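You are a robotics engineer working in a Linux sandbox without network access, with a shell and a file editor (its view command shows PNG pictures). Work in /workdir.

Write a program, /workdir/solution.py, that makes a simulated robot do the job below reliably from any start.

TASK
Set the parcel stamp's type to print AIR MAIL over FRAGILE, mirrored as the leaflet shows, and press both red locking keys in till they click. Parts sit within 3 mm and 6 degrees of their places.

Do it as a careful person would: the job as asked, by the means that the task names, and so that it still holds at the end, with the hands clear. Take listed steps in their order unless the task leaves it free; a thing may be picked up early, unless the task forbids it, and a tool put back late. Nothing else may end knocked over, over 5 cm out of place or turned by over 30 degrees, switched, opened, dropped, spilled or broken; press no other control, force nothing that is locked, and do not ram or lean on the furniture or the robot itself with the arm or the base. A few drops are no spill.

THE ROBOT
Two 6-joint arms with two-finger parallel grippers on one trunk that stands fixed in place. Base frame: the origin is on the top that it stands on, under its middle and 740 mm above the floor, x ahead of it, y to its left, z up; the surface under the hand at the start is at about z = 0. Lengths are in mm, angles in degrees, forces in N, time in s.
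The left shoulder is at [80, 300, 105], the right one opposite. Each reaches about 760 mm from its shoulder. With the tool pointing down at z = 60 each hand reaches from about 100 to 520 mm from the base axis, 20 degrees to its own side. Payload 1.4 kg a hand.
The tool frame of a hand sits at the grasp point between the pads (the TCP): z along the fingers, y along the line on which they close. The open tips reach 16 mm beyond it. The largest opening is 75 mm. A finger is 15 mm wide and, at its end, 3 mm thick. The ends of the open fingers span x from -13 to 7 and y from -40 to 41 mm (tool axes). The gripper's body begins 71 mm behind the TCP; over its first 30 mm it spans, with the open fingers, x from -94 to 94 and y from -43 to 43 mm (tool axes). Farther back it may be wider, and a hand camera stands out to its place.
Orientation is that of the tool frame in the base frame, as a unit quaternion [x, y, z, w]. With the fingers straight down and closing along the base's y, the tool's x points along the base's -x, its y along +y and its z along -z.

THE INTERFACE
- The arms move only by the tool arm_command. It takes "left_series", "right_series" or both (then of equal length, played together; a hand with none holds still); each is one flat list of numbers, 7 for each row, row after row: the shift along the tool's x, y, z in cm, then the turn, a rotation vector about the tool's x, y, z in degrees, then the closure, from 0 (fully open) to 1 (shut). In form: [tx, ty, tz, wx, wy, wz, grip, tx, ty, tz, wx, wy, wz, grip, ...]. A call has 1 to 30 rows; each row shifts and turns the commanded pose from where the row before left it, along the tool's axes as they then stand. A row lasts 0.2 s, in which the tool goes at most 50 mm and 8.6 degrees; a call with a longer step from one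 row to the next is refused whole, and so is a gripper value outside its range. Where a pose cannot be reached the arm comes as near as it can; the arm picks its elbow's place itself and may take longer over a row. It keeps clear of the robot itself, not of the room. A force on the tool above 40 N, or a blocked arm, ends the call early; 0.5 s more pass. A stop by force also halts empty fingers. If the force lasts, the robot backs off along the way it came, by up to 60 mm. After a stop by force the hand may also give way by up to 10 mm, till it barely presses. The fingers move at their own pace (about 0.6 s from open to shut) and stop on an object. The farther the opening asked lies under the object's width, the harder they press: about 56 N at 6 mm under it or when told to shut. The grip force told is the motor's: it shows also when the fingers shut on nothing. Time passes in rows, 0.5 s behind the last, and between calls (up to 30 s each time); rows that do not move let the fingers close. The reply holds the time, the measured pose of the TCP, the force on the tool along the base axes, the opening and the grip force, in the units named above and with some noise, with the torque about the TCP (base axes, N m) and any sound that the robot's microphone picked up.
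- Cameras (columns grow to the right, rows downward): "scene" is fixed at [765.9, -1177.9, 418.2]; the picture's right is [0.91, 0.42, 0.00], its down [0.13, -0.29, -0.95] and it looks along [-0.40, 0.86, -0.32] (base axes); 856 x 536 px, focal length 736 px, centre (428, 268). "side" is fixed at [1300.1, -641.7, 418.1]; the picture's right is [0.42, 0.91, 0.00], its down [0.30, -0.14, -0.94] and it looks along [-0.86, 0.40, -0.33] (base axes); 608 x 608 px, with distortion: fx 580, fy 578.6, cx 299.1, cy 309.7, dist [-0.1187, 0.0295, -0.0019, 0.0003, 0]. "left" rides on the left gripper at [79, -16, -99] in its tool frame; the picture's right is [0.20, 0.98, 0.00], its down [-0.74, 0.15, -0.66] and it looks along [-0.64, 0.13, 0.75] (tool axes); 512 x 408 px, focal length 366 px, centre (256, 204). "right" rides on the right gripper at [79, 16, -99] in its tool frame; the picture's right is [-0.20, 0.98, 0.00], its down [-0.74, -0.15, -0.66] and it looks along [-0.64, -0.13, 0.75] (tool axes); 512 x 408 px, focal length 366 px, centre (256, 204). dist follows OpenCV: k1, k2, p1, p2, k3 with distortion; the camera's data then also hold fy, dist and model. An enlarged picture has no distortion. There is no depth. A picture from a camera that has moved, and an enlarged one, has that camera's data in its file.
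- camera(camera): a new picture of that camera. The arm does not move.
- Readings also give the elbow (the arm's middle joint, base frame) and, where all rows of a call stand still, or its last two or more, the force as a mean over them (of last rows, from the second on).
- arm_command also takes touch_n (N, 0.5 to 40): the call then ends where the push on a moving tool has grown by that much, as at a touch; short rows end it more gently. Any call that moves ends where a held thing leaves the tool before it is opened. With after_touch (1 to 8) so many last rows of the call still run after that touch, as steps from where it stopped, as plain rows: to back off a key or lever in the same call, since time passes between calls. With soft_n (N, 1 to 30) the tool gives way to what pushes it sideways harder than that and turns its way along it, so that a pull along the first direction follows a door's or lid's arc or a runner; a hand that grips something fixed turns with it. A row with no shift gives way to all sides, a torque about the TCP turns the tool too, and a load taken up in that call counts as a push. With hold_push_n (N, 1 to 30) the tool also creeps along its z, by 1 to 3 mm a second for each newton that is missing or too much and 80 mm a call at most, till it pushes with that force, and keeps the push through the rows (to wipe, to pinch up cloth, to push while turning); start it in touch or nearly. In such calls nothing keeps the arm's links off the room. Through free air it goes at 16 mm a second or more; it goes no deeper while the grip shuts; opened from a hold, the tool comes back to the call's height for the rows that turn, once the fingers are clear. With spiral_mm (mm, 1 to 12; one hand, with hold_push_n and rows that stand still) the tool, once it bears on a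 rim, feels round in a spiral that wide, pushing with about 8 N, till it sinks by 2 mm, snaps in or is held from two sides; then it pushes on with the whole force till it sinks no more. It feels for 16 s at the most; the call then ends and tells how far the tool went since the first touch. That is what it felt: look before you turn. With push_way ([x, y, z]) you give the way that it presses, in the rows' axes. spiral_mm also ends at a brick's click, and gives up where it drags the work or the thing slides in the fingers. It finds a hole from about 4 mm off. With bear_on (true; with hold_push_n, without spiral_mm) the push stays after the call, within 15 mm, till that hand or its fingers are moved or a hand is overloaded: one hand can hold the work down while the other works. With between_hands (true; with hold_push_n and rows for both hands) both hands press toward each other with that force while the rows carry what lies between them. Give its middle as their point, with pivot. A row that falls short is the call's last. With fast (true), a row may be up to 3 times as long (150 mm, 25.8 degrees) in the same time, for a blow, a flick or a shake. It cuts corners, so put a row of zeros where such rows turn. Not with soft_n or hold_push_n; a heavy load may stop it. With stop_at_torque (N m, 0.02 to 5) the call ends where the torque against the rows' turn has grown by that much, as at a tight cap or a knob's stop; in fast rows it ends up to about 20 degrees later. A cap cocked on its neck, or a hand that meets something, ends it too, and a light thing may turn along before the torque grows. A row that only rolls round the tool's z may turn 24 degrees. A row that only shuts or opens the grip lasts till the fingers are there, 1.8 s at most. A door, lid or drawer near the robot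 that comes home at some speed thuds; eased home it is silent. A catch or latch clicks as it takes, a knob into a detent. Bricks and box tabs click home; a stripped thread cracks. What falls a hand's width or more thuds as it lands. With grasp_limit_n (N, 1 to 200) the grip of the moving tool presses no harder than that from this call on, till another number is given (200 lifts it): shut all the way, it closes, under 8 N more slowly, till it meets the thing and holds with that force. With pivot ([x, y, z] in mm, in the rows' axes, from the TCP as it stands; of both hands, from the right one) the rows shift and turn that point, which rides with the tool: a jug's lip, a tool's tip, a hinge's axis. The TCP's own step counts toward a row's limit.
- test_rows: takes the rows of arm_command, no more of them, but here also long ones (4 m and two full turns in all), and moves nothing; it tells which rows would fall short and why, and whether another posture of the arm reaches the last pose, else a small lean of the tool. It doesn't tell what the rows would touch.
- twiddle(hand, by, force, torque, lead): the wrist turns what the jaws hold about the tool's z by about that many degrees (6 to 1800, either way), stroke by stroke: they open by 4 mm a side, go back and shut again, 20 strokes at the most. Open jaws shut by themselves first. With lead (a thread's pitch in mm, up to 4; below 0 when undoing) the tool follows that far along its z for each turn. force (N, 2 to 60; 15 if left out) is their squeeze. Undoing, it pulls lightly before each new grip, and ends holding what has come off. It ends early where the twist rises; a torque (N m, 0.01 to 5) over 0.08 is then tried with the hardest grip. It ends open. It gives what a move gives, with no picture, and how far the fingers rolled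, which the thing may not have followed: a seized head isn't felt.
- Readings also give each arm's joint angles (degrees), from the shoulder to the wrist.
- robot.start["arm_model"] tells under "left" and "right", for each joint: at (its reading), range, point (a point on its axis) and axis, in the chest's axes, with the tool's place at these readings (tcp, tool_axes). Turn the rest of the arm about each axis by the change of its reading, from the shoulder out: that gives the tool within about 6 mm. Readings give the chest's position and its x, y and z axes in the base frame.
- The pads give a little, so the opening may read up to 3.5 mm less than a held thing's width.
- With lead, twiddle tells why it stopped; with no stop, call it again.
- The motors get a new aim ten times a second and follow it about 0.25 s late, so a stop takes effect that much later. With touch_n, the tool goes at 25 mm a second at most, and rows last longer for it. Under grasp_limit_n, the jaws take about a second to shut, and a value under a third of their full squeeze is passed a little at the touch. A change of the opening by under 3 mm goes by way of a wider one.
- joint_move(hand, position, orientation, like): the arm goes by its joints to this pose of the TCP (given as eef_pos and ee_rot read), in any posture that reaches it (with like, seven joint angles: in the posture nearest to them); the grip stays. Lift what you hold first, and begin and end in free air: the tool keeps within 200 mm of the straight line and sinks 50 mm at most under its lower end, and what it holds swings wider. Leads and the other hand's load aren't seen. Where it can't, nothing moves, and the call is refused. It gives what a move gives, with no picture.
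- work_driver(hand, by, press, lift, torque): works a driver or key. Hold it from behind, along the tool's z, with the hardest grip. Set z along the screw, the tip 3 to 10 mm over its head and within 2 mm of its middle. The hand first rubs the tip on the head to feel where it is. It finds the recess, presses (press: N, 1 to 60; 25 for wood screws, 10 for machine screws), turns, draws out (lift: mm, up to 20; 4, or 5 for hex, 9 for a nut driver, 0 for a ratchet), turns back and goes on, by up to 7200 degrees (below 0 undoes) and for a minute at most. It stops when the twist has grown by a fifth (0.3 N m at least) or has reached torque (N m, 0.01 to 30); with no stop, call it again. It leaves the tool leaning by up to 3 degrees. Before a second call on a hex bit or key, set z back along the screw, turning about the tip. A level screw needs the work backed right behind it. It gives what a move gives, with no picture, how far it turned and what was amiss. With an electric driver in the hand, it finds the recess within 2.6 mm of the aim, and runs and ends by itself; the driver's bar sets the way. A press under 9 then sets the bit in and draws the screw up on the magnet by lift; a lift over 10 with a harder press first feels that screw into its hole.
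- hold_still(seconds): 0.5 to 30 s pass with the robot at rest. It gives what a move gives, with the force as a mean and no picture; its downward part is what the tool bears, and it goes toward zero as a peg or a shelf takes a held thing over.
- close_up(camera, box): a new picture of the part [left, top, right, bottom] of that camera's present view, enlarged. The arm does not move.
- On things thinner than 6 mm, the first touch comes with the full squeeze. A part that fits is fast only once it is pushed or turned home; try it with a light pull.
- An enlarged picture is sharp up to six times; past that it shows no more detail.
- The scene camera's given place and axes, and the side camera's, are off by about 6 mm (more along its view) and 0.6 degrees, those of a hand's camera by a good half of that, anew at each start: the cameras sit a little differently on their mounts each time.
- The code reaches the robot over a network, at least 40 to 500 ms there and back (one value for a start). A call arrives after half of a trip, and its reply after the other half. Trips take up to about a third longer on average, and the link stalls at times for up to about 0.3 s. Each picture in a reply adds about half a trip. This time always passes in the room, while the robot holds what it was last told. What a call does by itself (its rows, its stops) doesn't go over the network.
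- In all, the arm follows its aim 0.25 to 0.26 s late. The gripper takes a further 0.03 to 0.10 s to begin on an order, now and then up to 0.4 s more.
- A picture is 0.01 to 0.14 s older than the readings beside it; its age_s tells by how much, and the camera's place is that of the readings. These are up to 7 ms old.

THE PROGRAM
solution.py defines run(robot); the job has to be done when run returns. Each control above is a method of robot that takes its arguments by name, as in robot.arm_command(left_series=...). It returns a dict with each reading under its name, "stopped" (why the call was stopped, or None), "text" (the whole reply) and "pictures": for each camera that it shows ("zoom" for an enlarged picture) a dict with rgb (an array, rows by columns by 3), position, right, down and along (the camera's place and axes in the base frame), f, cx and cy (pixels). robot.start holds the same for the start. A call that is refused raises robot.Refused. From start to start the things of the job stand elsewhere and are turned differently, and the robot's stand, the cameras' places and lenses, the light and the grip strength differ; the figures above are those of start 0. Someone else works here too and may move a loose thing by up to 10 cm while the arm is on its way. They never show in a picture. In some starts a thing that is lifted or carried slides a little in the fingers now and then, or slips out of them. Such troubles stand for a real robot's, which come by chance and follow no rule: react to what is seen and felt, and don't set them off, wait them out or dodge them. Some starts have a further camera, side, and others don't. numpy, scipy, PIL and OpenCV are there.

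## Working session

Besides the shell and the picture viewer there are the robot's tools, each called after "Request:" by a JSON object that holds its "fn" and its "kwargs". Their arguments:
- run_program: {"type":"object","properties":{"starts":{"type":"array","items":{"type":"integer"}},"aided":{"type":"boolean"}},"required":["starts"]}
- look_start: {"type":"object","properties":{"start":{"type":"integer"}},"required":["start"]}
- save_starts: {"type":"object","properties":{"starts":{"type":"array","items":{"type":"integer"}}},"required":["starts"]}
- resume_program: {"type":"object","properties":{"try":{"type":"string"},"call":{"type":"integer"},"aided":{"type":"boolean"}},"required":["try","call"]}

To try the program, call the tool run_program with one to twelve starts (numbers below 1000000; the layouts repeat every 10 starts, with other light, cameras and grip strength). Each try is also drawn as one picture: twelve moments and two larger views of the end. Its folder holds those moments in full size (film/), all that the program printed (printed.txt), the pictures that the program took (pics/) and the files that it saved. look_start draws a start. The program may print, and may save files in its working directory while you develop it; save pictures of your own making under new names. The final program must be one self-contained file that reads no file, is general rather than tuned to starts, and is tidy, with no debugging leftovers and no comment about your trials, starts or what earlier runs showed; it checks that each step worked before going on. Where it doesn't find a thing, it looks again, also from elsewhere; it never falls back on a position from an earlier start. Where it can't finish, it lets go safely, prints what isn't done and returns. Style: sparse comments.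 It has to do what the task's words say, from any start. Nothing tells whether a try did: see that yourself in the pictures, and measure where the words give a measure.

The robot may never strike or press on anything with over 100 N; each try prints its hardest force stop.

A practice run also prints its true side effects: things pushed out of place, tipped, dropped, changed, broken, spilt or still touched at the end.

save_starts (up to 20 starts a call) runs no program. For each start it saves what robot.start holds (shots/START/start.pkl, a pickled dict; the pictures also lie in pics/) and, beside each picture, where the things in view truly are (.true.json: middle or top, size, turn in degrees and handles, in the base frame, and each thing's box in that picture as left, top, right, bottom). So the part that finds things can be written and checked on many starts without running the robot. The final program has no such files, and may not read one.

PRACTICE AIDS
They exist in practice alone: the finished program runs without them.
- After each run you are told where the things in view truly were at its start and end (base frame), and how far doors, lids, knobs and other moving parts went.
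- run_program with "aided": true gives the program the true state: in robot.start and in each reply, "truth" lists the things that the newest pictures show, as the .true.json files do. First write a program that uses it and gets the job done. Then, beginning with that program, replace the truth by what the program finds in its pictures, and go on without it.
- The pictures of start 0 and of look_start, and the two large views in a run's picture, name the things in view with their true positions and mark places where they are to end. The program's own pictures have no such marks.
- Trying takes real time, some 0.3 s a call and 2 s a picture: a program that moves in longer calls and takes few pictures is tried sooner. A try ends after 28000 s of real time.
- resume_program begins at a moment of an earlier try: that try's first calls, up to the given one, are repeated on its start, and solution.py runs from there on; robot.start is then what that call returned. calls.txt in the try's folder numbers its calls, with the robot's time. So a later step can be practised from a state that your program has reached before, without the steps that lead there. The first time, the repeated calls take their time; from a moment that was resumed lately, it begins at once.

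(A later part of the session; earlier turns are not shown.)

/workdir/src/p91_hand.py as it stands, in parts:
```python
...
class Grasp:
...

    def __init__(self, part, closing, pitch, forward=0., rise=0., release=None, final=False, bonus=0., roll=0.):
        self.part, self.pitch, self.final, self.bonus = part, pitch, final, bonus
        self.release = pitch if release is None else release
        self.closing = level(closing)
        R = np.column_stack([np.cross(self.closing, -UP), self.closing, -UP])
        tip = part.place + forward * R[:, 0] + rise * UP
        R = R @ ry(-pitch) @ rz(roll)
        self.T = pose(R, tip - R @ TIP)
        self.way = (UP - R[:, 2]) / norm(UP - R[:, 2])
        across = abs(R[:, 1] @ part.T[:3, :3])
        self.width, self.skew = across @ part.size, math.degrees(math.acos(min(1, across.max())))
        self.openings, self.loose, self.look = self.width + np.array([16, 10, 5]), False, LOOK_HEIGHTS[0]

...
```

Request:
{"fn": "run_program", "kwargs": {"starts": [142,152,162,172,140,141,144,146,147,149], "aided": false}}

```text
start 142: the program ran to its end; ended at 1531 s after 1154 calls; force stops 0; side effects: none; picture: runs/056_start142/film.png
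truly, at the start (base frame, mm): letter a type block middle [349.0, 30.0, 12.0], turned 157.0 degrees; letter a type block middle [334.0, -106.0, 12.0], turned 34.0 degrees; letter a type block middle [137.0, -168.0, 12.0], turned -65.0 degrees; letter i type block middle [267.0, -306.0, 12.0], turned -128.0 degrees; letter i type block middle [278.0, -172.0, 12.0], turned 158.0 degrees; letter i type block middle [364.0, -364.0, 12.0], turned 33.0 degrees; letter r type block middle [763.0, -520.0, 12.0], turned 51.0 degrees; letter r type block middle [428.0, -580.0, 12.0], turned -161.0 degrees; blank type block middle [369.0, -578.0, 11.0], turned -72.0 degrees; letter m type block middle [589.0, -278.0, 12.0], turned -148.0 degrees; letter l type block middle [312.0, -397.0, 12.0], turned 35.0 degrees; letter l type block middle [545.0, -291.0, 12.0], turned -41.0 degrees; letter f type block middle [463.0, -92.0, 12.0], turned -50.0 degrees; letter g type block middle [473.0, -187.0, 12.0], turned -91.0 degrees; letter e type block middle [128.0, 12.0, 12.0], turned -47.0 degrees; locking key middle [494.0, -360.0, 10.0], turned -108.0 degrees
truly, at the end (base frame, mm): letter a type block middle [387.0, -281.0, 80.0], turned -45.0 degrees; letter a type block middle [444.0, -282.0, 80.0], turned -45.0 degrees; letter a type block middle [386.0, -225.0, 80.0], turned -45.0 degrees; letter i type block middle [375.0, -213.0, 80.0], turned 135.0 degrees; letter i type block middle [364.0, -258.0, 80.0], turned 133.0 degrees; letter i type block middle [432.0, -271.0, 80.0], turned -45.0 degrees; letter r type block middle [399.0, -293.0, 80.0], turned -45.0 degrees; letter r type block middle [421.0, -260.0, 80.0], turned -45.0 degrees; blank type block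 middle [409.0, -248.0, 79.0], turned -45.0 degrees; letter m type block middle [397.0, -236.0, 80.0], turned -45.0 degrees; letter l type block middle [364.0, -202.0, 80.0], turned -45.0 degrees; letter l type block middle [353.0, -247.0, 80.0], turned -46.0 degrees; letter f type block middle [410.0, -304.0, 80.0], turned -46.0 degrees; letter g type block middle [376.0, -270.0, 80.0], turned -45.0 degrees; letter e type block middle [342.0, -235.0, 80.0], turned -45.0 degrees; locking key middle [353.0, -191.0, 78.0], turned 135.0 degrees
END [9, 8] loose 0 clicks 2 setbacks 1

start 152: the program ran to its end; ended at 1700 s after 1185 calls; force stops 0; side effects: none; picture: runs/056_start152/film.png
truly, at the start (base frame, mm): letter a type block middle [349.0, 30.0, 12.0], turned 157.0 degrees; letter a type block middle [334.0, -106.0, 12.0], turned 34.0 degrees; letter a type block middle [137.0, -168.0, 12.0], turned -65.0 degrees; letter i type block middle [267.0, -306.0, 12.0], turned -128.0 degrees; letter i type block middle [278.0, -172.0, 12.0], turned 158.0 degrees; letter i type block middle [364.0, -364.0, 12.0], turned 33.0 degrees; letter r type block middle [763.0, -520.0, 12.0], turned 51.0 degrees; letter r type block middle [428.0, -580.0, 12.0], turned -161.0 degrees; blank type block middle [369.0, -578.0, 11.0], turned -72.0 degrees; letter m type block middle [589.0, -278.0, 12.0], turned -148.0 degrees; letter l type block middle [312.0, -397.0, 12.0], turned 35.0 degrees; letter l type block middle [545.0, -291.0, 12.0], turned -41.0 degrees; letter f type block middle [463.0, -92.0, 12.0], turned -50.0 degrees; letter g type block middle [473.0, -187.0, 12.0], turned -91.0 degrees; letter e type block middle [128.0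, 12.0, 12.0], turned -47.0 degrees; locking key middle [494.0, -360.0, 10.0], turned -108.0 degrees
truly, at the end (base frame, mm): letter a type block middle [388.0, -281.0, 80.0], turned -46.0 degrees; letter a type block middle [444.0, -283.0, 80.0], turned -45.0 degrees; letter a type block middle [387.0, -224.0, 80.0], turned -45.0 degrees; letter i type block middle [375.0, -213.0, 80.0], turned 134.0 degrees; letter i type block middle [365.0, -257.0, 80.0], turned 134.0 degrees; letter i type block middle [433.0, -271.0, 80.0], turned -45.0 degrees; letter r type block middle [400.0, -293.0, 80.0], turned -46.0 degrees; letter r type block middle [421.0, -259.0, 80.0], turned -46.0 degrees; blank type block middle [410.0, -247.0, 79.0], turned -45.0 degrees; letter m type block middle [398.0, -236.0, 80.0], turned -45.0 degrees; letter l type block middle [353.0, -246.0, 80.0], turned -46.0 degrees; letter l type block middle [364.0, -202.0, 80.0], turned -46.0 degrees; letter f type block middle [411.0, -304.0, 80.0], turned -45.0 degrees; letter g type block middle [377.0, -270.0, 80.0], turned -46.0 degrees; letter e type block middle [342.0, -235.0, 80.0], turned -46.0 degrees; locking key middle [353.0, -191.0, 78.0], turned 134.0 degrees
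END [9, 8] loose 0 clicks 3 setbacks 2

start 162: the program ran to its end; ended at 2075 s after 1125 calls; force stops 0; side effects: none; picture: runs/056_start162/film.png
truly, at the start (base frame, mm): letter a type block middle [349.0, 30.0, 12.0], turned 157.0 degrees; letter a type block middle [334.0, -106.0, 12.0], turned 34.0 degrees; letter a type block middle [137.0, -168.0, 12.0], turned -65.0 degrees; letter i type block middle [267.0, -306.0, 12.0], turned -128.0 degrees; letter i type block middle [364.0, -364.0, 12.0], turned 33.0 degrees; letter r type block middle [763.0, -520.0, 12.0], turned 51.0 degrees; letter r type block middle [428.0, -580.0, 12.0], turned -161.0 degrees; blank type block middle [369.0, -578.0, 11.0], turned -72.0 degrees; letter m type block middle [589.0, -278.0, 12.0], turned -148.0 degrees; letter l type block middle [312.0, -397.0, 12.0], turned 35.0 degrees; letter l type block middle [545.0, -291.0, 12.0], turned -41.0 degrees; letter f type block middle [463.0, -92.0, 12.0], turned -50.0 degrees; letter g type block middle [473.0, -187.0, 12.0], turned -91.0 degrees; letter e type block middle [128.0, 12.0, 12.0], turned -47.0 degrees; locking key middle [494.0, -360.0, 10.0], turned -108.0 degrees; locking key middle [788.0, -277.0, 10.0], turned 33.0 degrees
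truly, at the end (base frame, mm): letter a type block middle [389.0, -281.0, 80.0], turned -45.0 degrees; letter a type block middle [445.0, -282.0, 80.0], turned -45.0 degrees; letter a type block middle [387.0, -225.0, 80.0], turned -45.0 degrees; letter i type block middle [376.0, -214.0, 80.0], turned 135.0 degrees; letter i type block middle [366.0, -259.0, 80.0], turned 135.0 degrees; letter i type block middle [434.0, -271.0, 80.0], turned -45.0 degrees; letter r type block middle [401.0, -293.0, 80.0], turned -45.0 degrees; letter r type block middle [422.0, -260.0, 80.0], turned -45.0 degrees; blank type block middle [410.0, -247.0, 79.0], turned -45.0 degrees; letter m type block middle [399.0, -236.0, 80.0], turned -45.0 degrees; letter l type block middle [364.0, -202.0, 80.0], turned -45.0 degrees; letter l type block middle [355.0, -247.0, 80.0], turned -45.0 degrees; letter f type block middle [412.0, -305.0, 80.0], turned -45.0 degrees; letter g type block middle [378.0, -270.0, 80.0], turned -45.0 degrees; letter e type block middle [342.0, -235.0, 80.0], turned -45.0 degrees; locking key middle [354.0, -192.0, 78.0], turned 135.0 degrees
Not done: the key of row 2 cannot be set.
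Row 2 still lacks: key.
Keys that have not clicked home: 1.
END [9, 7] loose 1 clicks 1 setbacks 29

start 172: the program ran to its end; ended at 1674 s after 1232 calls; force stops 0; side effects: none; picture: runs/056_start172/film.png
truly, at the start (base frame, mm): letter a type block middle [349.0, 30.0, 12.0], turned 157.0 degrees; letter a type block middle [334.0, -106.0, 12.0], turned 34.0 degrees; letter a type block middle [137.0, -168.0, 12.0], turned -65.0 degrees; letter i type block middle [267.0, -306.0, 12.0], turned -128.0 degrees; letter i type block middle [278.0, -172.0, 12.0], turned 158.0 degrees; letter i type block middle [364.0, -364.0, 12.0], turned 33.0 degrees; letter r type block middle [763.0, -520.0, 12.0], turned 51.0 degrees; letter r type block middle [428.0, -580.0, 12.0], turned -161.0 degrees; blank type block middle [369.0, -578.0, 11.0], turned -72.0 degrees; letter m type block middle [589.0, -278.0, 12.0], turned -148.0 degrees; letter l type block middle [312.0, -397.0, 12.0], turned 35.0 degrees; letter l type block middle [545.0, -291.0, 12.0], turned -41.0 degrees; letter f type block middle [463.0, -92.0, 12.0], turned -50.0 degrees; letter g type block middle [473.0, -187.0, 12.0], turned -91.0 degrees; letter e type block middle [128.0, 12.0, 12.0], turned -47.0 degrees; locking key middle [494.0, -360.0, 10.0], turned -108.0 degrees
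truly, at the end (base frame, mm): letter a type block middle [388.0, -281.0, 80.0], turned -46.0 degrees; letter a type block middle [444.0, -283.0, 80.0], turned -45.0 degrees; letter a type block middle [387.0, -225.0, 80.0], turned -45.0 degrees; letter i type block middle [376.0, -213.0, 80.0], turned 135.0 degrees; letter i type block middle [365.0, -257.0, 80.0], turned 135.0 degrees; letter i type block middle [433.0, -271.0, 80.0], turned -45.0 degrees; letter r type block middle [422.0, -259.0, 80.0], turned -45.0 degrees; letter r type block middle [400.0, -292.0, 80.0], turned -45.0 degrees; blank type block middle [410.0, -248.0, 79.0], turned -45.0 degrees; letter m type block middle [399.0, -236.0, 80.0], turned -45.0 degrees; letter l type block middle [365.0, -202.0, 80.0], turned -45.0 degrees; letter l type block middle [353.0, -246.0, 80.0], turned -45.0 degrees; letter f type block middle [411.0, -304.0, 80.0], turned -45.0 degrees; letter g type block middle [376.0, -268.0, 80.0], turned -45.0 degrees; letter e type block middle [342.0, -234.0, 80.0], turned -45.0 degrees; locking key middle [353.0, -191.0, 78.0], turned 135.0 degrees
END [9, 8] loose 0 clicks 2 setbacks 3

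start 140: the program ran to its end; ended at 1866 s after 1347 calls; force stops 0; side effects: none; picture: runs/056_start140/film.png
truly, at the start (base frame, mm): letter a type block middle [100.0, -38.0, 12.0], turned -82.0 degrees; letter a type block middle [325.0, 181.0, 12.0], turned 74.0 degrees; letter a type block middle [253.0, -107.0, 21.0], turned -69.0 degrees; letter i type block middle [236.0, -297.0, 12.0], turned 5.0 degrees; letter i type block middle [384.0, -64.0, 12.0], turned 125.0 degrees; letter i type block middle [363.0, -385.0, 12.0], turned 8.0 degrees; letter r type block middle [736.0, -264.0, 12.0], turned -28.0 degrees; letter r type block middle [354.0, -463.0, 12.0], turned 149.0 degrees; blank type block middle [416.0, -588.0, 11.0], turned -126.0 degrees; letter m type block middle [330.0, -331.0, 12.0], turned 155.0 degrees; letter l type block middle [457.0, -196.0, 12.0], turned -30.0 degrees; letter l type block middle [612.0, -231.0, 12.0], turned -49.0 degrees; letter f type block middle [64.0, -161.0, 12.0], turned -7.0 degrees; letter g type block middle [65.0, -82.0, 12.0], turned -13.0 degrees; letter e type block middle [142.0, 84.0, 12.0], turned -81.0 degrees; locking key middle [508.0, -342.0, 10.0], turned -2.0 degrees
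truly, at the end (base frame, mm): letter a type block middle [386.0, -225.0, 80.0], turned -45.0 degrees; letter a type block middle [389.0, -281.0, 80.0], turned -45.0 degrees; letter a type block middle [444.0, -282.0, 80.0], turned -45.0 degrees; letter i type block middle [375.0, -213.0, 80.0], turned -45.0 degrees; letter i type block middle [365.0, -257.0, 80.0], turned 135.0 degrees; letter i type block middle [433.0, -271.0, 80.0], turned -45.0 degrees; letter r type block middle [400.0, -293.0, 80.0], turned -45.0 degrees; letter r type block middle [421.0, -260.0, 80.0], turned -45.0 degrees; blank type block middle [409.0, -247.0, 79.0], turned -45.0 degrees; letter m type block middle [398.0, -236.0, 80.0], turned -45.0 degrees; letter l type block middle [364.0, -202.0, 80.0], turned -45.0 degrees; letter l type block middle [354.0, -246.0, 80.0], turned -45.0 degrees; letter f type block middle [411.0, -304.0, 80.0], turned -45.0 degrees; letter g type block middle [376.0, -268.0, 80.0], turned -45.0 degrees; letter e type block middle [342.0, -235.0, 80.0], turned -45.0 degrees; locking key middle [353.0, -191.0, 78.0], turned -45.0 degrees
END [9, 8] loose 0 clicks 2 setbacks 3

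start 141: the program ran to its end; ended at 1576 s after 1106 calls; force stops 0; side effects: none; picture: runs/056_start141/film.png
truly, at the start (base frame, mm): letter a type block middle [233.0, 146.0, 12.0], turned -30.0 degrees; letter a type block middle [373.0, -110.0, 12.0], turned 35.0 degrees; letter a type block middle [190.0, -348.0, 12.0], turned 138.0 degrees; letter i type block middle [307.0, -130.0, 12.0], turned 113.0 degrees; letter i type block middle [66.0, -88.0, 12.0], turned -75.0 degrees; letter i type block middle [275.0, -288.0, 12.0], turned -112.0 degrees; letter r type block middle [384.0, -473.0, 12.0], turned -6.0 degrees; letter r type block middle [470.0, -241.0, 12.0], turned -114.0 degrees; blank type block middle [423.0, -437.0, 11.0], turned -64.0 degrees; letter m type block middle [557.0, -299.0, 12.0], turned 178.0 degrees; letter l type block middle [719.0, -268.0, 12.0], turned -13.0 degrees; letter l type block middle [574.0, -237.0, 12.0], turned 107.0 degrees; letter f type block middle [497.0, -131.0, 12.0], turned -9.0 degrees; letter g type block middle [423.0, -157.0, 12.0], turned -164.0 degrees; letter e type block middle [393.0, -64.0, 12.0], turned -85.0 degrees; locking key middle [497.0, -370.0, 10.0], turned -104.0 degrees
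truly, at the end (base frame, mm): letter a type block middle [389.0, -281.0, 80.0], turned -45.0 degrees; letter a type block middle [444.0, -282.0, 80.0], turned -45.0 degrees; letter a type block middle [387.0, -224.0, 80.0], turned -46.0 degrees; letter i type block middle [376.0, -213.0, 80.0], turned -45.0 degrees; letter i type block middle [365.0, -257.0, 80.0], turned 134.0 degrees; letter i type block middle [433.0, -271.0, 80.0], turned 135.0 degrees; letter r type block middle [400.0, -293.0, 80.0], turned -45.0 degrees; letter r type block middle [421.0, -259.0, 80.0], turned -45.0 degrees; blank type block middle [410.0, -247.0, 79.0], turned -46.0 degrees; letter m type block middle [399.0, -236.0, 80.0], turned -46.0 degrees; letter l type block middle [353.0, -246.0, 80.0], turned -45.0 degrees; letter l type block middle [364.0, -202.0, 80.0], turned -45.0 degrees; letter f type block middle [411.0, -304.0, 80.0], turned -45.0 degrees; letter g type block middle [376.0, -269.0, 80.0], turned -46.0 degrees; letter e type block middle [342.0, -234.0, 80.0], turned -45.0 degrees; locking key middle [332.0, -224.0, 78.0], turned -45.0 degrees
END [9, 8] loose 0 clicks 2 setbacks 1

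start 144: the program ran to its end; ended at 1596 s after 1284 calls; force stops 0; side effects: none; picture: runs/056_start144/film.png
truly, at the start (base frame, mm): letter a type block middle [498.0, -216.0, 12.0], turned -64.0 degrees; letter a type block middle [438.0, -171.0, 12.0], turned 53.0 degrees; letter a type block middle [553.0, -229.0, 12.0], turned 66.0 degrees; letter i type block middle [260.0, -195.0, 12.0], turned 177.0 degrees; letter i type block middle [179.0, -217.0, 12.0], turned -110.0 degrees; letter i type block middle [110.0, -216.0, 12.0], turned -132.0 degrees; letter r type block middle [534.0, -371.0, 12.0], turned 110.0 degrees; letter r type block middle [329.0, -327.0, 12.0], turned -49.0 degrees; blank type block middle [784.0, -253.0, 11.0], turned -161.0 degrees; letter m type block middle [461.0, -495.0, 12.0], turned -28.0 degrees; letter l type block middle [314.0, -131.0, 12.0], turned 163.0 degrees; letter l type block middle [547.0, -290.0, 12.0], turned -179.0 degrees; letter f type block middle [139.0, 69.0, 12.0], turned -7.0 degrees; letter g type block middle [498.0, -90.0, 12.0], turned 147.0 degrees; letter e type block middle [210.0, -297.0, 12.0], turned 179.0 degrees; locking key middle [756.0, -370.0, 10.0], turned 81.0 degrees
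truly, at the end (base frame, mm): letter a type block middle [387.0, -224.0, 80.0], turned -45.0 degrees; letter a type block middle [389.0, -281.0, 80.0], turned -45.0 degrees; letter a type block middle [444.0, -282.0, 80.0], turned -45.0 degrees; letter i type block middle [433.0, -271.0, 80.0], turned 135.0 degrees; letter i type block middle [375.0, -213.0, 80.0], turned -45.0 degrees; letter i type block middle [365.0, -257.0, 80.0], turned 136.0 degrees; letter r type block middle [421.0, -260.0, 80.0], turned -45.0 degrees; letter r type block middle [400.0, -292.0, 80.0], turned -45.0 degrees; blank type block middle [409.0, -247.0, 79.0], turned 134.0 degrees; letter m type block middle [398.0, -235.0, 80.0], turned -45.0 degrees; letter l type block middle [364.0, -201.0, 80.0], turned -45.0 degrees; letter l type block middle [353.0, -246.0, 80.0], turned -45.0 degrees; letter f type block middle [411.0, -304.0, 80.0], turned -45.0 degrees; letter g type block middle [376.0, -269.0, 80.0], turned -44.0 degrees; letter e type block middle [342.0, -234.0, 80.0], turned -45.0 degrees; locking key middle [331.0, -224.0, 78.0], turned -45.0 degrees
END [9, 8] loose 0 clicks 2 setbacks 2

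start 146: the program ran to its end; ended at 1418 s after 1191 calls; force stops 0; side effects: none; picture: runs/056_start146/film.png
truly, at the start (base frame, mm): letter a type block middle [474.0, -158.0, 12.0], turned 106.0 degrees; letter a type block middle [92.0, 90.0, 12.0], turned -106.0 degrees; letter a type block middle [129.0, -201.0, 12.0], turned -35.0 degrees; letter i type block middle [265.0, 62.0, 12.0], turned 43.0 degrees; letter i type block middle [263.0, -338.0, 12.0], turned -5.0 degrees; letter i type block middle [164.0, 29.0, 8.0], turned -58.0 degrees; letter r type block middle [543.0, -606.0, 12.0], turned 90.0 degrees; letter r type block middle [578.0, -371.0, 21.0], turned -3.0 degrees; blank type block middle [491.0, -553.0, 11.0], turned 119.0 degrees; letter m type block middle [580.0, -298.0, 12.0], turned -143.0 degrees; letter l type block middle [322.0, -356.0, 12.0], turned -7.0 degrees; letter l type block middle [696.0, -244.0, 12.0], turned -10.0 degrees; letter f type block middle [407.0, -128.0, 12.0], turned -135.0 degrees; letter g type block middle [360.0, -121.0, 12.0], turned 56.0 degrees; letter e type block middle [263.0, -263.0, 12.0], turned -154.0 degrees; locking key middle [363.0, -434.0, 10.0], turned -155.0 degrees
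truly, at the end (base frame, mm): letter a type block middle [445.0, -282.0, 80.0], turned -45.0 degrees; letter a type block middle [388.0, -281.0, 80.0], turned -45.0 degrees; letter a type block middle [387.0, -224.0, 80.0], turned -45.0 degrees; letter i type block middle [375.0, -212.0, 80.0], turned -45.0 degrees; letter i type block middle [433.0, -270.0, 80.0], turned -45.0 degrees; letter i type block middle [365.0, -257.0, 80.0], turned -45.0 degrees; letter r type block middle [422.0, -259.0, 80.0], turned -45.0 degrees; letter r type block middle [400.0, -292.0, 80.0], turned -45.0 degrees; blank type block middle [411.0, -248.0, 79.0], turned 135.0 degrees; letter m type block middle [398.0, -235.0, 80.0], turned -45.0 degrees; letter l type block middle [364.0, -201.0, 80.0], turned -45.0 degrees; letter l type block middle [354.0, -246.0, 80.0], turned -45.0 degrees; letter f type block middle [411.0, -304.0, 80.0], turned -45.0 degrees; letter g type block middle [376.0, -269.0, 80.0], turned -45.0 degrees; letter e type block middle [342.0, -234.0, 80.0], turned -45.0 degrees; locking key middle [353.0, -191.0, 78.0], turned 135.0 degrees
END [9, 8] loose 0 clicks 2 setbacks 0

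start 147: the program ran to its end; ended at 1221 s after 991 calls; force stops 0; side effects: none; picture: runs/056_start147/film.png
truly, at the start (base frame, mm): letter a type block middle [295.0, -121.0, 12.0], turned -149.0 degrees; letter a type block middle [261.0, -380.0, 12.0], turned -102.0 degrees; letter a type block middle [221.0, -310.0, 12.0], turned -49.0 degrees; letter i type block middle [123.0, 94.0, 12.0], turned -42.0 degrees; letter i type block middle [393.0, -105.0, 12.0], turned -28.0 degrees; letter i type block middle [44.0, -140.0, 12.0], turned 131.0 degrees; letter r type block middle [450.0, -316.0, 12.0], turned 12.0 degrees; letter r type block middle [533.0, -254.0, 12.0], turned -10.0 degrees; blank type block middle [618.0, -291.0, 11.0], turned -83.0 degrees; letter m type block middle [466.0, -132.0, 12.0], turned 143.0 degrees; letter l type block middle [358.0, -389.0, 12.0], turned 64.0 degrees; letter l type block middle [404.0, -186.0, 12.0], turned 89.0 degrees; letter f type block middle [366.0, -145.0, 12.0], turned -50.0 degrees; letter g type block middle [79.0, 62.0, 12.0], turned 134.0 degrees; letter e type block middle [47.0, -114.0, 10.0], turned -26.0 degrees; locking key middle [622.0, -608.0, 10.0], turned 3.0 degrees
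truly, at the end (base frame, mm): letter a type block middle [316.0, -225.0, 80.0], turned -45.0 degrees; letter a type block middle [318.0, -282.0, 80.0], turned -45.0 degrees; letter a type block middle [374.0, -283.0, 80.0], turned -45.0 degrees; letter i type block middle [294.0, -258.0, 80.0], turned 135.0 degrees; letter i type block middle [363.0, -271.0, 80.0], turned -45.0 degrees; letter i type block middle [305.0, -214.0, 80.0], turned -45.0 degrees; letter r type block middle [330.0, -293.0, 80.0], turned -45.0 degrees; letter r type block middle [352.0, -260.0, 80.0], turned -45.0 degrees; blank type block middle [339.0, -247.0, 79.0], turned 135.0 degrees; letter m type block middle [328.0, -236.0, 80.0], turned -45.0 degrees; letter l type block middle [283.0, -247.0, 80.0], turned -45.0 degrees; letter l type block middle [293.0, -202.0, 80.0], turned -45.0 degrees; letter f type block middle [341.0, -305.0, 80.0], turned -45.0 degrees; letter g type block middle [306.0, -270.0, 80.0], turned -45.0 degrees; letter e type block middle [272.0, -236.0, 80.0], turned -45.0 degrees; locking key middle [261.0, -225.0, 78.0], turned -45.0 degrees
END [9, 8] loose 0 clicks 2 setbacks 0

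start 149: the program ran to its end; ended at 1375 s after 943 calls; force stops 0; side effects: none; picture: runs/056_start149/film.png
truly, at the start (base frame, mm): letter a type block middle [130.0, -19.0, 12.0], turned 118.0 degrees; letter a type block middle [145.0, -104.0, 12.0], turned -80.0 degrees; letter a type block middle [125.0, 140.0, 12.0], turned -94.0 degrees; letter i type block middle [259.0, -32.0, 12.0], turned -105.0 degrees; letter i type block middle [139.0, -186.0, 12.0], turned -10.0 degrees; letter i type block middle [346.0, -262.0, 12.0], turned 112.0 degrees; letter r type block middle [417.0, -172.0, 12.0], turned 118.0 degrees; letter r type block middle [409.0, -438.0, 12.0], turned -162.0 degrees; blank type block middle [272.0, -376.0, 11.0], turned -107.0 degrees; letter m type block middle [425.0, -276.0, 12.0], turned 177.0 degrees; letter l type block middle [377.0, -388.0, 12.0], turned 99.0 degrees; letter l type block middle [345.0, -302.0, 12.0], turned 123.0 degrees; letter f type block middle [255.0, 226.0, 12.0], turned 100.0 degrees; letter g type block middle [400.0, -214.0, 12.0], turned 54.0 degrees; letter e type block middle [333.0, -155.0, 12.0], turned -2.0 degrees; locking key middle [274.0, -552.0, 19.0], turned -27.0 degrees
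truly, at the end (base frame, mm): letter a type block middle [264.0, -183.0, 80.0], turned -90.0 degrees; letter a type block middle [264.0, -264.0, 80.0], turned -90.0 degrees; letter a type block middle [225.0, -224.0, 80.0], turned -90.0 degrees; letter i type block middle [225.0, -190.0, 80.0], turned -90.0 degrees; letter i type block middle [264.0, -248.0, 80.0], turned 90.0 degrees; letter i type block middle [264.0, -167.0, 80.0], turned -90.0 degrees; letter r type block middle [264.0, -232.0, 80.0], turned -90.0 degrees; letter r type block middle [225.0, -240.0, 80.0], turned -90.0 degrees; blank type block middle [264.0, -216.0, 79.0], turned -90.0 degrees; letter m type block middle [264.0, -199.0, 80.0], turned -91.0 degrees; letter l type block middle [225.0, -174.0, 80.0], turned -90.0 degrees; letter l type block middle [264.0, -151.0, 80.0], turned -90.0 degrees; letter f type block middle [225.0, -256.0, 80.0], turned -90.0 degrees; letter g type block middle [225.0, -208.0, 80.0], turned -91.0 degrees; letter e type block middle [225.0, -158.0, 80.0], turned -90.0 degrees; locking key middle [225.0, -143.0, 78.0], turned 90.0 degrees
END [9, 8] loose 0 clicks 4 setbacks 0
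```

```bash
cd /workdir; f(){ grep -vE "TEXT|inspect|survey|recover" runs/$1/notes.txt | tac | sed '/stands E True/q' | tac | sed -E 's/^\[([0-9]+) c[0-9]+ [0-9]+s\]/\1/; s/final=False //' | cut -c1-190; }; f 056_start162 | head -50; echo ...; f 056_start162 | grep -E "reread True key" | awk '{print $4,$5,$6}' | tr '\n' ' '; grep -h RELEVEL runs/056_*/notes.txt | cut -c1-110 | head -20
```

```text
221 stands E True [-0.9  0.3 -0.1] q 0.82
221 find key key@[814, -281, 10] z+ yaw33
222 measure True 0.63 [-0.6  0.5  1.4] -45.45 side+1
222 push 14 went [ 2.51 -0.49  0.23] calls 3 F [-1.  2.  5.]
222 tighten None
222 plan key rank4 b-0.09 p78>78 o68 e1.0 look16 DRAG -135 L60 turn13 [-6. 80. 29. -6. 71. 69.]
223 reread True key@[815, -279, 10] z+ yaw33 0.0
223 examine True key@[815, -279, 10] z+ yaw33
223 plan key rank4 b-0.38 p78>78 o73 e0.9 look16 DRAG -135 L60 turn14 [-6. 80. 29. -6. 69. 70.]
224 plan key rank4 b-0.38 p78>78 o73 e0.9 look16 DRAG -135 L60 turn14 [-6. 80. 29. -6. 69. 70.]
224 close_in calls 7 miss [ 3.1 -7.5  2.1]
224 drag key@[774, -323, 10] z+ yaw33 r 715
224 find key key@[774, -323, 10] z+ yaw33
224 plan key rank2 b-2.08 p59>59 o38 e1.0 look24 LOOSE skew37 [-2. 68. 40. 13. 98. 37.] [-135.   36.]
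225 reread False key@[774, -323, 10] z+ yaw33 0.0
225 lose key@[774, -323, 10] z+ yaw33
226 !! SETBACK the part is not where it was
230 find key key@[818, -274, 7] x- yaw127
230 ! plan the part is out of reach
230 !! SETBACK the part is out of reach
230 find key key@[818, -274, 7] x- yaw127
231 reread True key@[817, -277, 7] x- yaw127 0.0
231 examine True key@[817, -277, 7] x- yaw127
231 ! plan the part is out of reach
231 !! SETBACK the part is out of reach
231 find key key@[817, -277, 7] x- yaw127
231 examine_around key@[817, -277, 7] x- yaw127
232 reread True key@[819, -274, 7] x- yaw127 0.0
232 examine True key@[819, -274, 7] x- yaw127
232 ! plan the part is out of reach
232 !! SETBACK the part is out of reach
232 find key key@[819, -274, 7] x- yaw127
232 examine_around key@[819, -274, 7] x- yaw127
233 reread True key@[816, -279, 7] x- yaw126 0.0
233 examine True key@[816, -279, 7] x- yaw126
233 ! plan the part is out of reach
233 !! SETBACK the part is out of reach
233 find key key@[816, -279, 7] x- yaw126
233 examine_around key@[816, -279, 7] x- yaw126
234 reread True key@[820, -275, 7] x- yaw127 0.0
234 examine True key@[820, -275, 7] x- yaw127
234 ! plan the part is out of reach
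234 !! SETBACK the part is out of reach
234 find key key@[820, -275, 7] x- yaw127
234 examine_around key@[820, -275, 7] x- yaw127
235 reread True key@[817, -276, 7] x- yaw127 0.0
235 examine True key@[817, -276, 7] x- yaw127
235 ! plan the part is out of reach
235 !! SETBACK the part is out of reach
235 find key key@[817, -276, 7] x- yaw127
...
key@[815, -279, 10] key@[817, -277, 7] key@[819, -274, 7] key@[816, -279, 7] key@[820, -275, 7] key@[817, -276, 7] key@[818, -276, 7] key@[819, -277, 7] key@[819, -279, 7] key@[817, -275, 7] key@[819, -278, 7] key@[817, -277, 7] key@[819, -278, 7] key@[817, -277, 7] key@[817, -278, 7] key@[817, -280, 7] key@[820, -279, 7] key@[817, -278, 7] key@[818, -277, 7] key@[819, -277, 7] key@[819, -277, 7] key@[817, -278, 7] key@[818, -280, 7] key@[817, -279, 7] key@[819, -278, 7] key@[819, -278, 7] key@[818, -280, 7] key@[816, -277, 7] key@[819, -279, 7] key@[818, -279, 7] [42 c102 12s] RELEVEL None@[641, -460, 22] x- yaw-117 from [ 655. -467.   13.]
[46 c102 13s] RELEVEL P@[703, -450, 20] z+ yaw-43 from [ 710. -457.   11.]
[43 c101 12s] RELEVEL P@[650, -448, 20] z+ yaw-21 from [ 667. -450.   11.]
[43 c101 12s] RELEVEL Y@[633, -500, 20] z+ yaw-22 from [ 649. -505.   11.]
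```

```bash
cd /workdir; for r in 056_start142 056_start152 056_start172 053_start122; do echo "== $r"; grep -vE "TEXT|inspect|survey|recover|find|examine" runs/$r/notes.txt | tac | sed '/stands E True/q' | tac | sed -E 's/^\[([0-9]+) c[0-9]+ [0-9]+s\]/\1/; s/final=False //' | grep -E "key|SETBACK|close_in" | cut -c1-150 | head -16; done
```

```text
== 056_start142
214 plan key rank4 b-0.31 p79>79 o72 e1.0 look16 DRAG -135 L60 turn14 [-6. 80. 30. -7. 69. 70.]
215 reread True key@[813, -280, 10] z+ yaw32 0.0
215 plan key rank4 b-0.21 p77>77 o70 e1.0 look16 DRAG -135 L60 turn14 [-6. 80. 28. -5. 70. 70.]
216 plan key rank4 b-0.21 p77>77 o70 e1.0 look16 DRAG -135 L60 turn14 [-6. 80. 28. -5. 70. 70.]
216 close_in calls 7 miss [-1.2  2.5 -1.1]
216 drag key@[772, -324, 10] z+ yaw32 r 712
216 plan key rank2 b-2.11 p59>59 o38 e1.1 look16 LOOSE skew38 [-2. 67. 42. 12. 98. 37.] [-135.   36.]
217 reread False key@[772, -324, 10] z+ yaw32 0.0
217 lose key@[772, -324, 10] z+ yaw32
218 !! SETBACK the part is not where it was
221 plan key rank4 b0.04 p74>74 o52 e0.7 look16 DRAG -135 L60 turn13 [-6. 80. 29. -2. 71. 69.]
222 reread True key@[811, -281, 7] x- yaw125 0.0
222 plan key rank4 b-0.16 p75>75 o54 e0.7 look16 DRAG -135 L60 turn13 [-6. 80. 29. -3. 71. 69.]
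223 plan key rank4 b-0.16 p75>75 o54 e0.7 look16 DRAG -135 L60 turn13 [-6. 80. 29. -3. 71. 69.]
223 close_in calls 9 miss [-0.8  2.6  0.2]
223 drag key@[769, -325, 7] x- yaw125 r 710
== 056_start152
216 plan key rank4 b-0.12 p79>79 o72 e1.2 look16 DRAG -135 L60 turn13 [-6. 79. 31. -9. 71. 70.]
217 reread True key@[814, -280, 10] z+ yaw34 0.0
217 plan key rank4 b-0.03 p79>79 o75 e1.1 look16 DRAG -135 L60 turn13 [-6. 79. 31. -8. 71. 70.]
218 plan key rank4 b-0.03 p79>79 o75 e1.1 look16 DRAG -135 L60 turn13 [-6. 79. 31. -8. 71. 70.]
218 close_in calls 8 miss [-0.1  0.7 -0.1]
218 drag key@[773, -324, 10] z+ yaw34 r 714
218 plan key rank2 b-2.06 p59>59 o38 e1.1 look16 LOOSE skew36 [-2. 68. 41. 12. 98. 37.] [-135.   36.]
219 reread False key@[773, -324, 10] z+ yaw34 0.0
219 lose key@[773, -324, 10] z+ yaw34
220 !! SETBACK the part is not where it was
223 plan key rank4 b0.33 p73>73 o43 e1.0 look110 DRAG -135 L60 turn12 [-6. 80. 29. -2. 72. 70.]
224 reread True key@[808, -286, 7] x- yaw126 0.0
224 plan key rank4 b0.16 p73>73 o51 e1.0 look110 DRAG -150 L60 turn11 [-6. 80. 28. -1. 73. 72.]
225 reread False key@[808, -286, 7] x- yaw126 0.0
225 lose key@[808, -286, 7] x- yaw126
227 !! SETBACK the part is not where it was
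== 056_start172
224 !! SETBACK the part is out of reach
225 reread True key@[815, -281, 10] z+ yaw32 0.0
225 plan key rank4 b0.03 p79>79 o73 e1.2 look16 DRAG -135 L60 turn12 [ -6.  79.  32. -10.  71.  70.]
226 reread True key@[817, -280, 10] z+ yaw33 0.0
226 plan key rank4 b-0.28 p79>79 o69 e1.2 look16 DRAG -135 L60 turn12 [-6. 79. 32. -9. 71. 70.]
227 plan key rank4 b-0.28 p79>79 o69 e1.2 look16 DRAG -135 L60 turn12 [-6. 79. 32. -9. 71. 70.]
227 close_in calls 5 miss [-0.3 -0.4 -0.3]
227 drag key@[776, -324, 10] z+ yaw33 r 716
228 reread False key@[776, -324, 10] z+ yaw33 0.0
228 lose key@[776, -324, 10] z+ yaw33
232 plan key rank4 b-0.16 p75>75 o64 e0.7 look16 DRAG -135 L60 turn12 [-6. 80. 28. -3. 72. 69.]
233 reread True key@[811, -287, 7] x- yaw127 0.0
233 plan key rank4 b0.08 p75>75 o68 e0.8 look110 DRAG -150 L60 turn11 [-6. 80. 28. -2. 74. 70.]
234 reread False key@[811, -287, 7] x- yaw127 0.0
234 lose key@[811, -287, 7] x- yaw127
236 !! SETBACK the part is not where it was
== 053_start122
222 plan key rank4 b0.00 p80>80 o75 e1.0 look16 DRAG -135 L60 turn12 [ -6.  79.  32. -11.  71.  71.]
223 reread True key@[814, -280, 10] z+ yaw33 0.0
223 plan key rank4 b0.06 p80>80 o72 e1.0 look16 DRAG -135 L60 turn13 [ -6.  79.  33. -12.  70.  71.]
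224 plan key rank4 b0.06 p80>80 o72 e1.0 look16 DRAG -135 L60 turn13 [ -6.  79.  33. -12.  70.  71.]
224 close_in calls 6 miss [-1.   3.3 -0.8]
224 drag key@[773, -324, 10] z+ yaw33 r 713
224 plan key rank2 b-2.09 p59>59 o38 e1.1 look24 LOOSE skew37 [-2. 68. 41. 12. 98. 37.] [-135.   36.]
225 reread True key@[776, -319, 15] z+ yaw35 5.3
226 plan key rank2 b-2.05 p59>59 o38 e0.9 look45 LOOSE skew36 [-2. 69. 38. 15. 98. 37.] [-135.   36.]
227 reread True key@[776, -318, 14] z+ yaw35 4.2
227 close_in calls 7 miss [0.2 0.2 0.7]
227 put_down key@[644, -278, 10] z+ yaw35
227 plan key rank0 final=True b-0.13 p40>40 o36 e2.0 look16
228 reread True key@[654, -275, 12] z+ yaw61 1.4
229 plan key rank1 b0.00 p46>31 o31 e2.0 look16
230 reread True key@[654, -278, 11] z+ yaw61 1.3
```

```bash
cd /workdir; ls; ls src dev | head -120; wc -l src/*.py solution.py
```

```text
dev
pics
runs
shots
solution.py
src
start0
v
dev:
armfit.py
build.py
ck.py
core0.py
dbg.py
e10.py
e11.py
e12.py
e13.py
e14.py
e15.py
e16.py
e17.py
e18.py
e19.py
e2.py
e20.py
e21.py
e22.py
e23.py
e24.py
e25.py
e26.py
e27.py
e3.py
e4.py
e5.py
e6.py
e7.py
e8.py
e9.py
ed.py
faces.pkl
far.py
final_054.py
fing.py
fing2.py
foot.pkl
foot2.pkl
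foot2r.pkl
foot3.pkl
foot4.pkl
kin0.py
layouts.pkl
lev.pkl
lib.py
mk_foot.py
mock.py
mont.py
multi.py
ov.py
pics.py
set1.pkl
src_bak1
src_bak10
src_bak11
src_bak2
src_bak3
src_bak4
src_bak5
src_bak6
src_bak7
src_bak8
src_bak9
t1.py
t_108.py
t_118.py
t_132.py
t_blk.py
t_cal.py
t_cal2.py
t_cal3.py
t_cream.py
t_dims.py
t_drag.py
t_e.py
t_far.py
t_far10.py
t_far11.py
t_far12.py
t_far13.py
t_far14.py
t_far2.py
t_far3.py
t_far4.py
t_far5.py
t_far6.py
t_far7.py
t_far8.py
t_far9.py
t_font.py
t_foot.py
t_foot2.py
t_foot3.py
t_foot4.py
t_foot5.py
t_foot6.py
t_foot7.py
t_foot8.py
t_foot9.py
t_gap.py
t_h.py
t_hid.py
t_hold.py
t_ins.py
t_ins2.py
t_k.py
t_key.py
t_key2.py
t_key3.py
t_key4.py
t_key5.py
t_lay.py
t_lev.py
t_m.py
t_map.py
t_meas.py
t_meas2.py
t_meas3.py
    75 src/p1_geom.py
    62 src/p2_kin.py
   173 src/p3_view.py
   194 src/p4_stamp.py
   338 src/p5_parts.py
    92 src/p6_room.py
   139 src/p7_arm.py
   419 src/p8_scene.py
   437 src/p91_hand.py
   274 src/p92_set.py
   165 src/p93_run.py
  2500 solution.py
  4868 total
```

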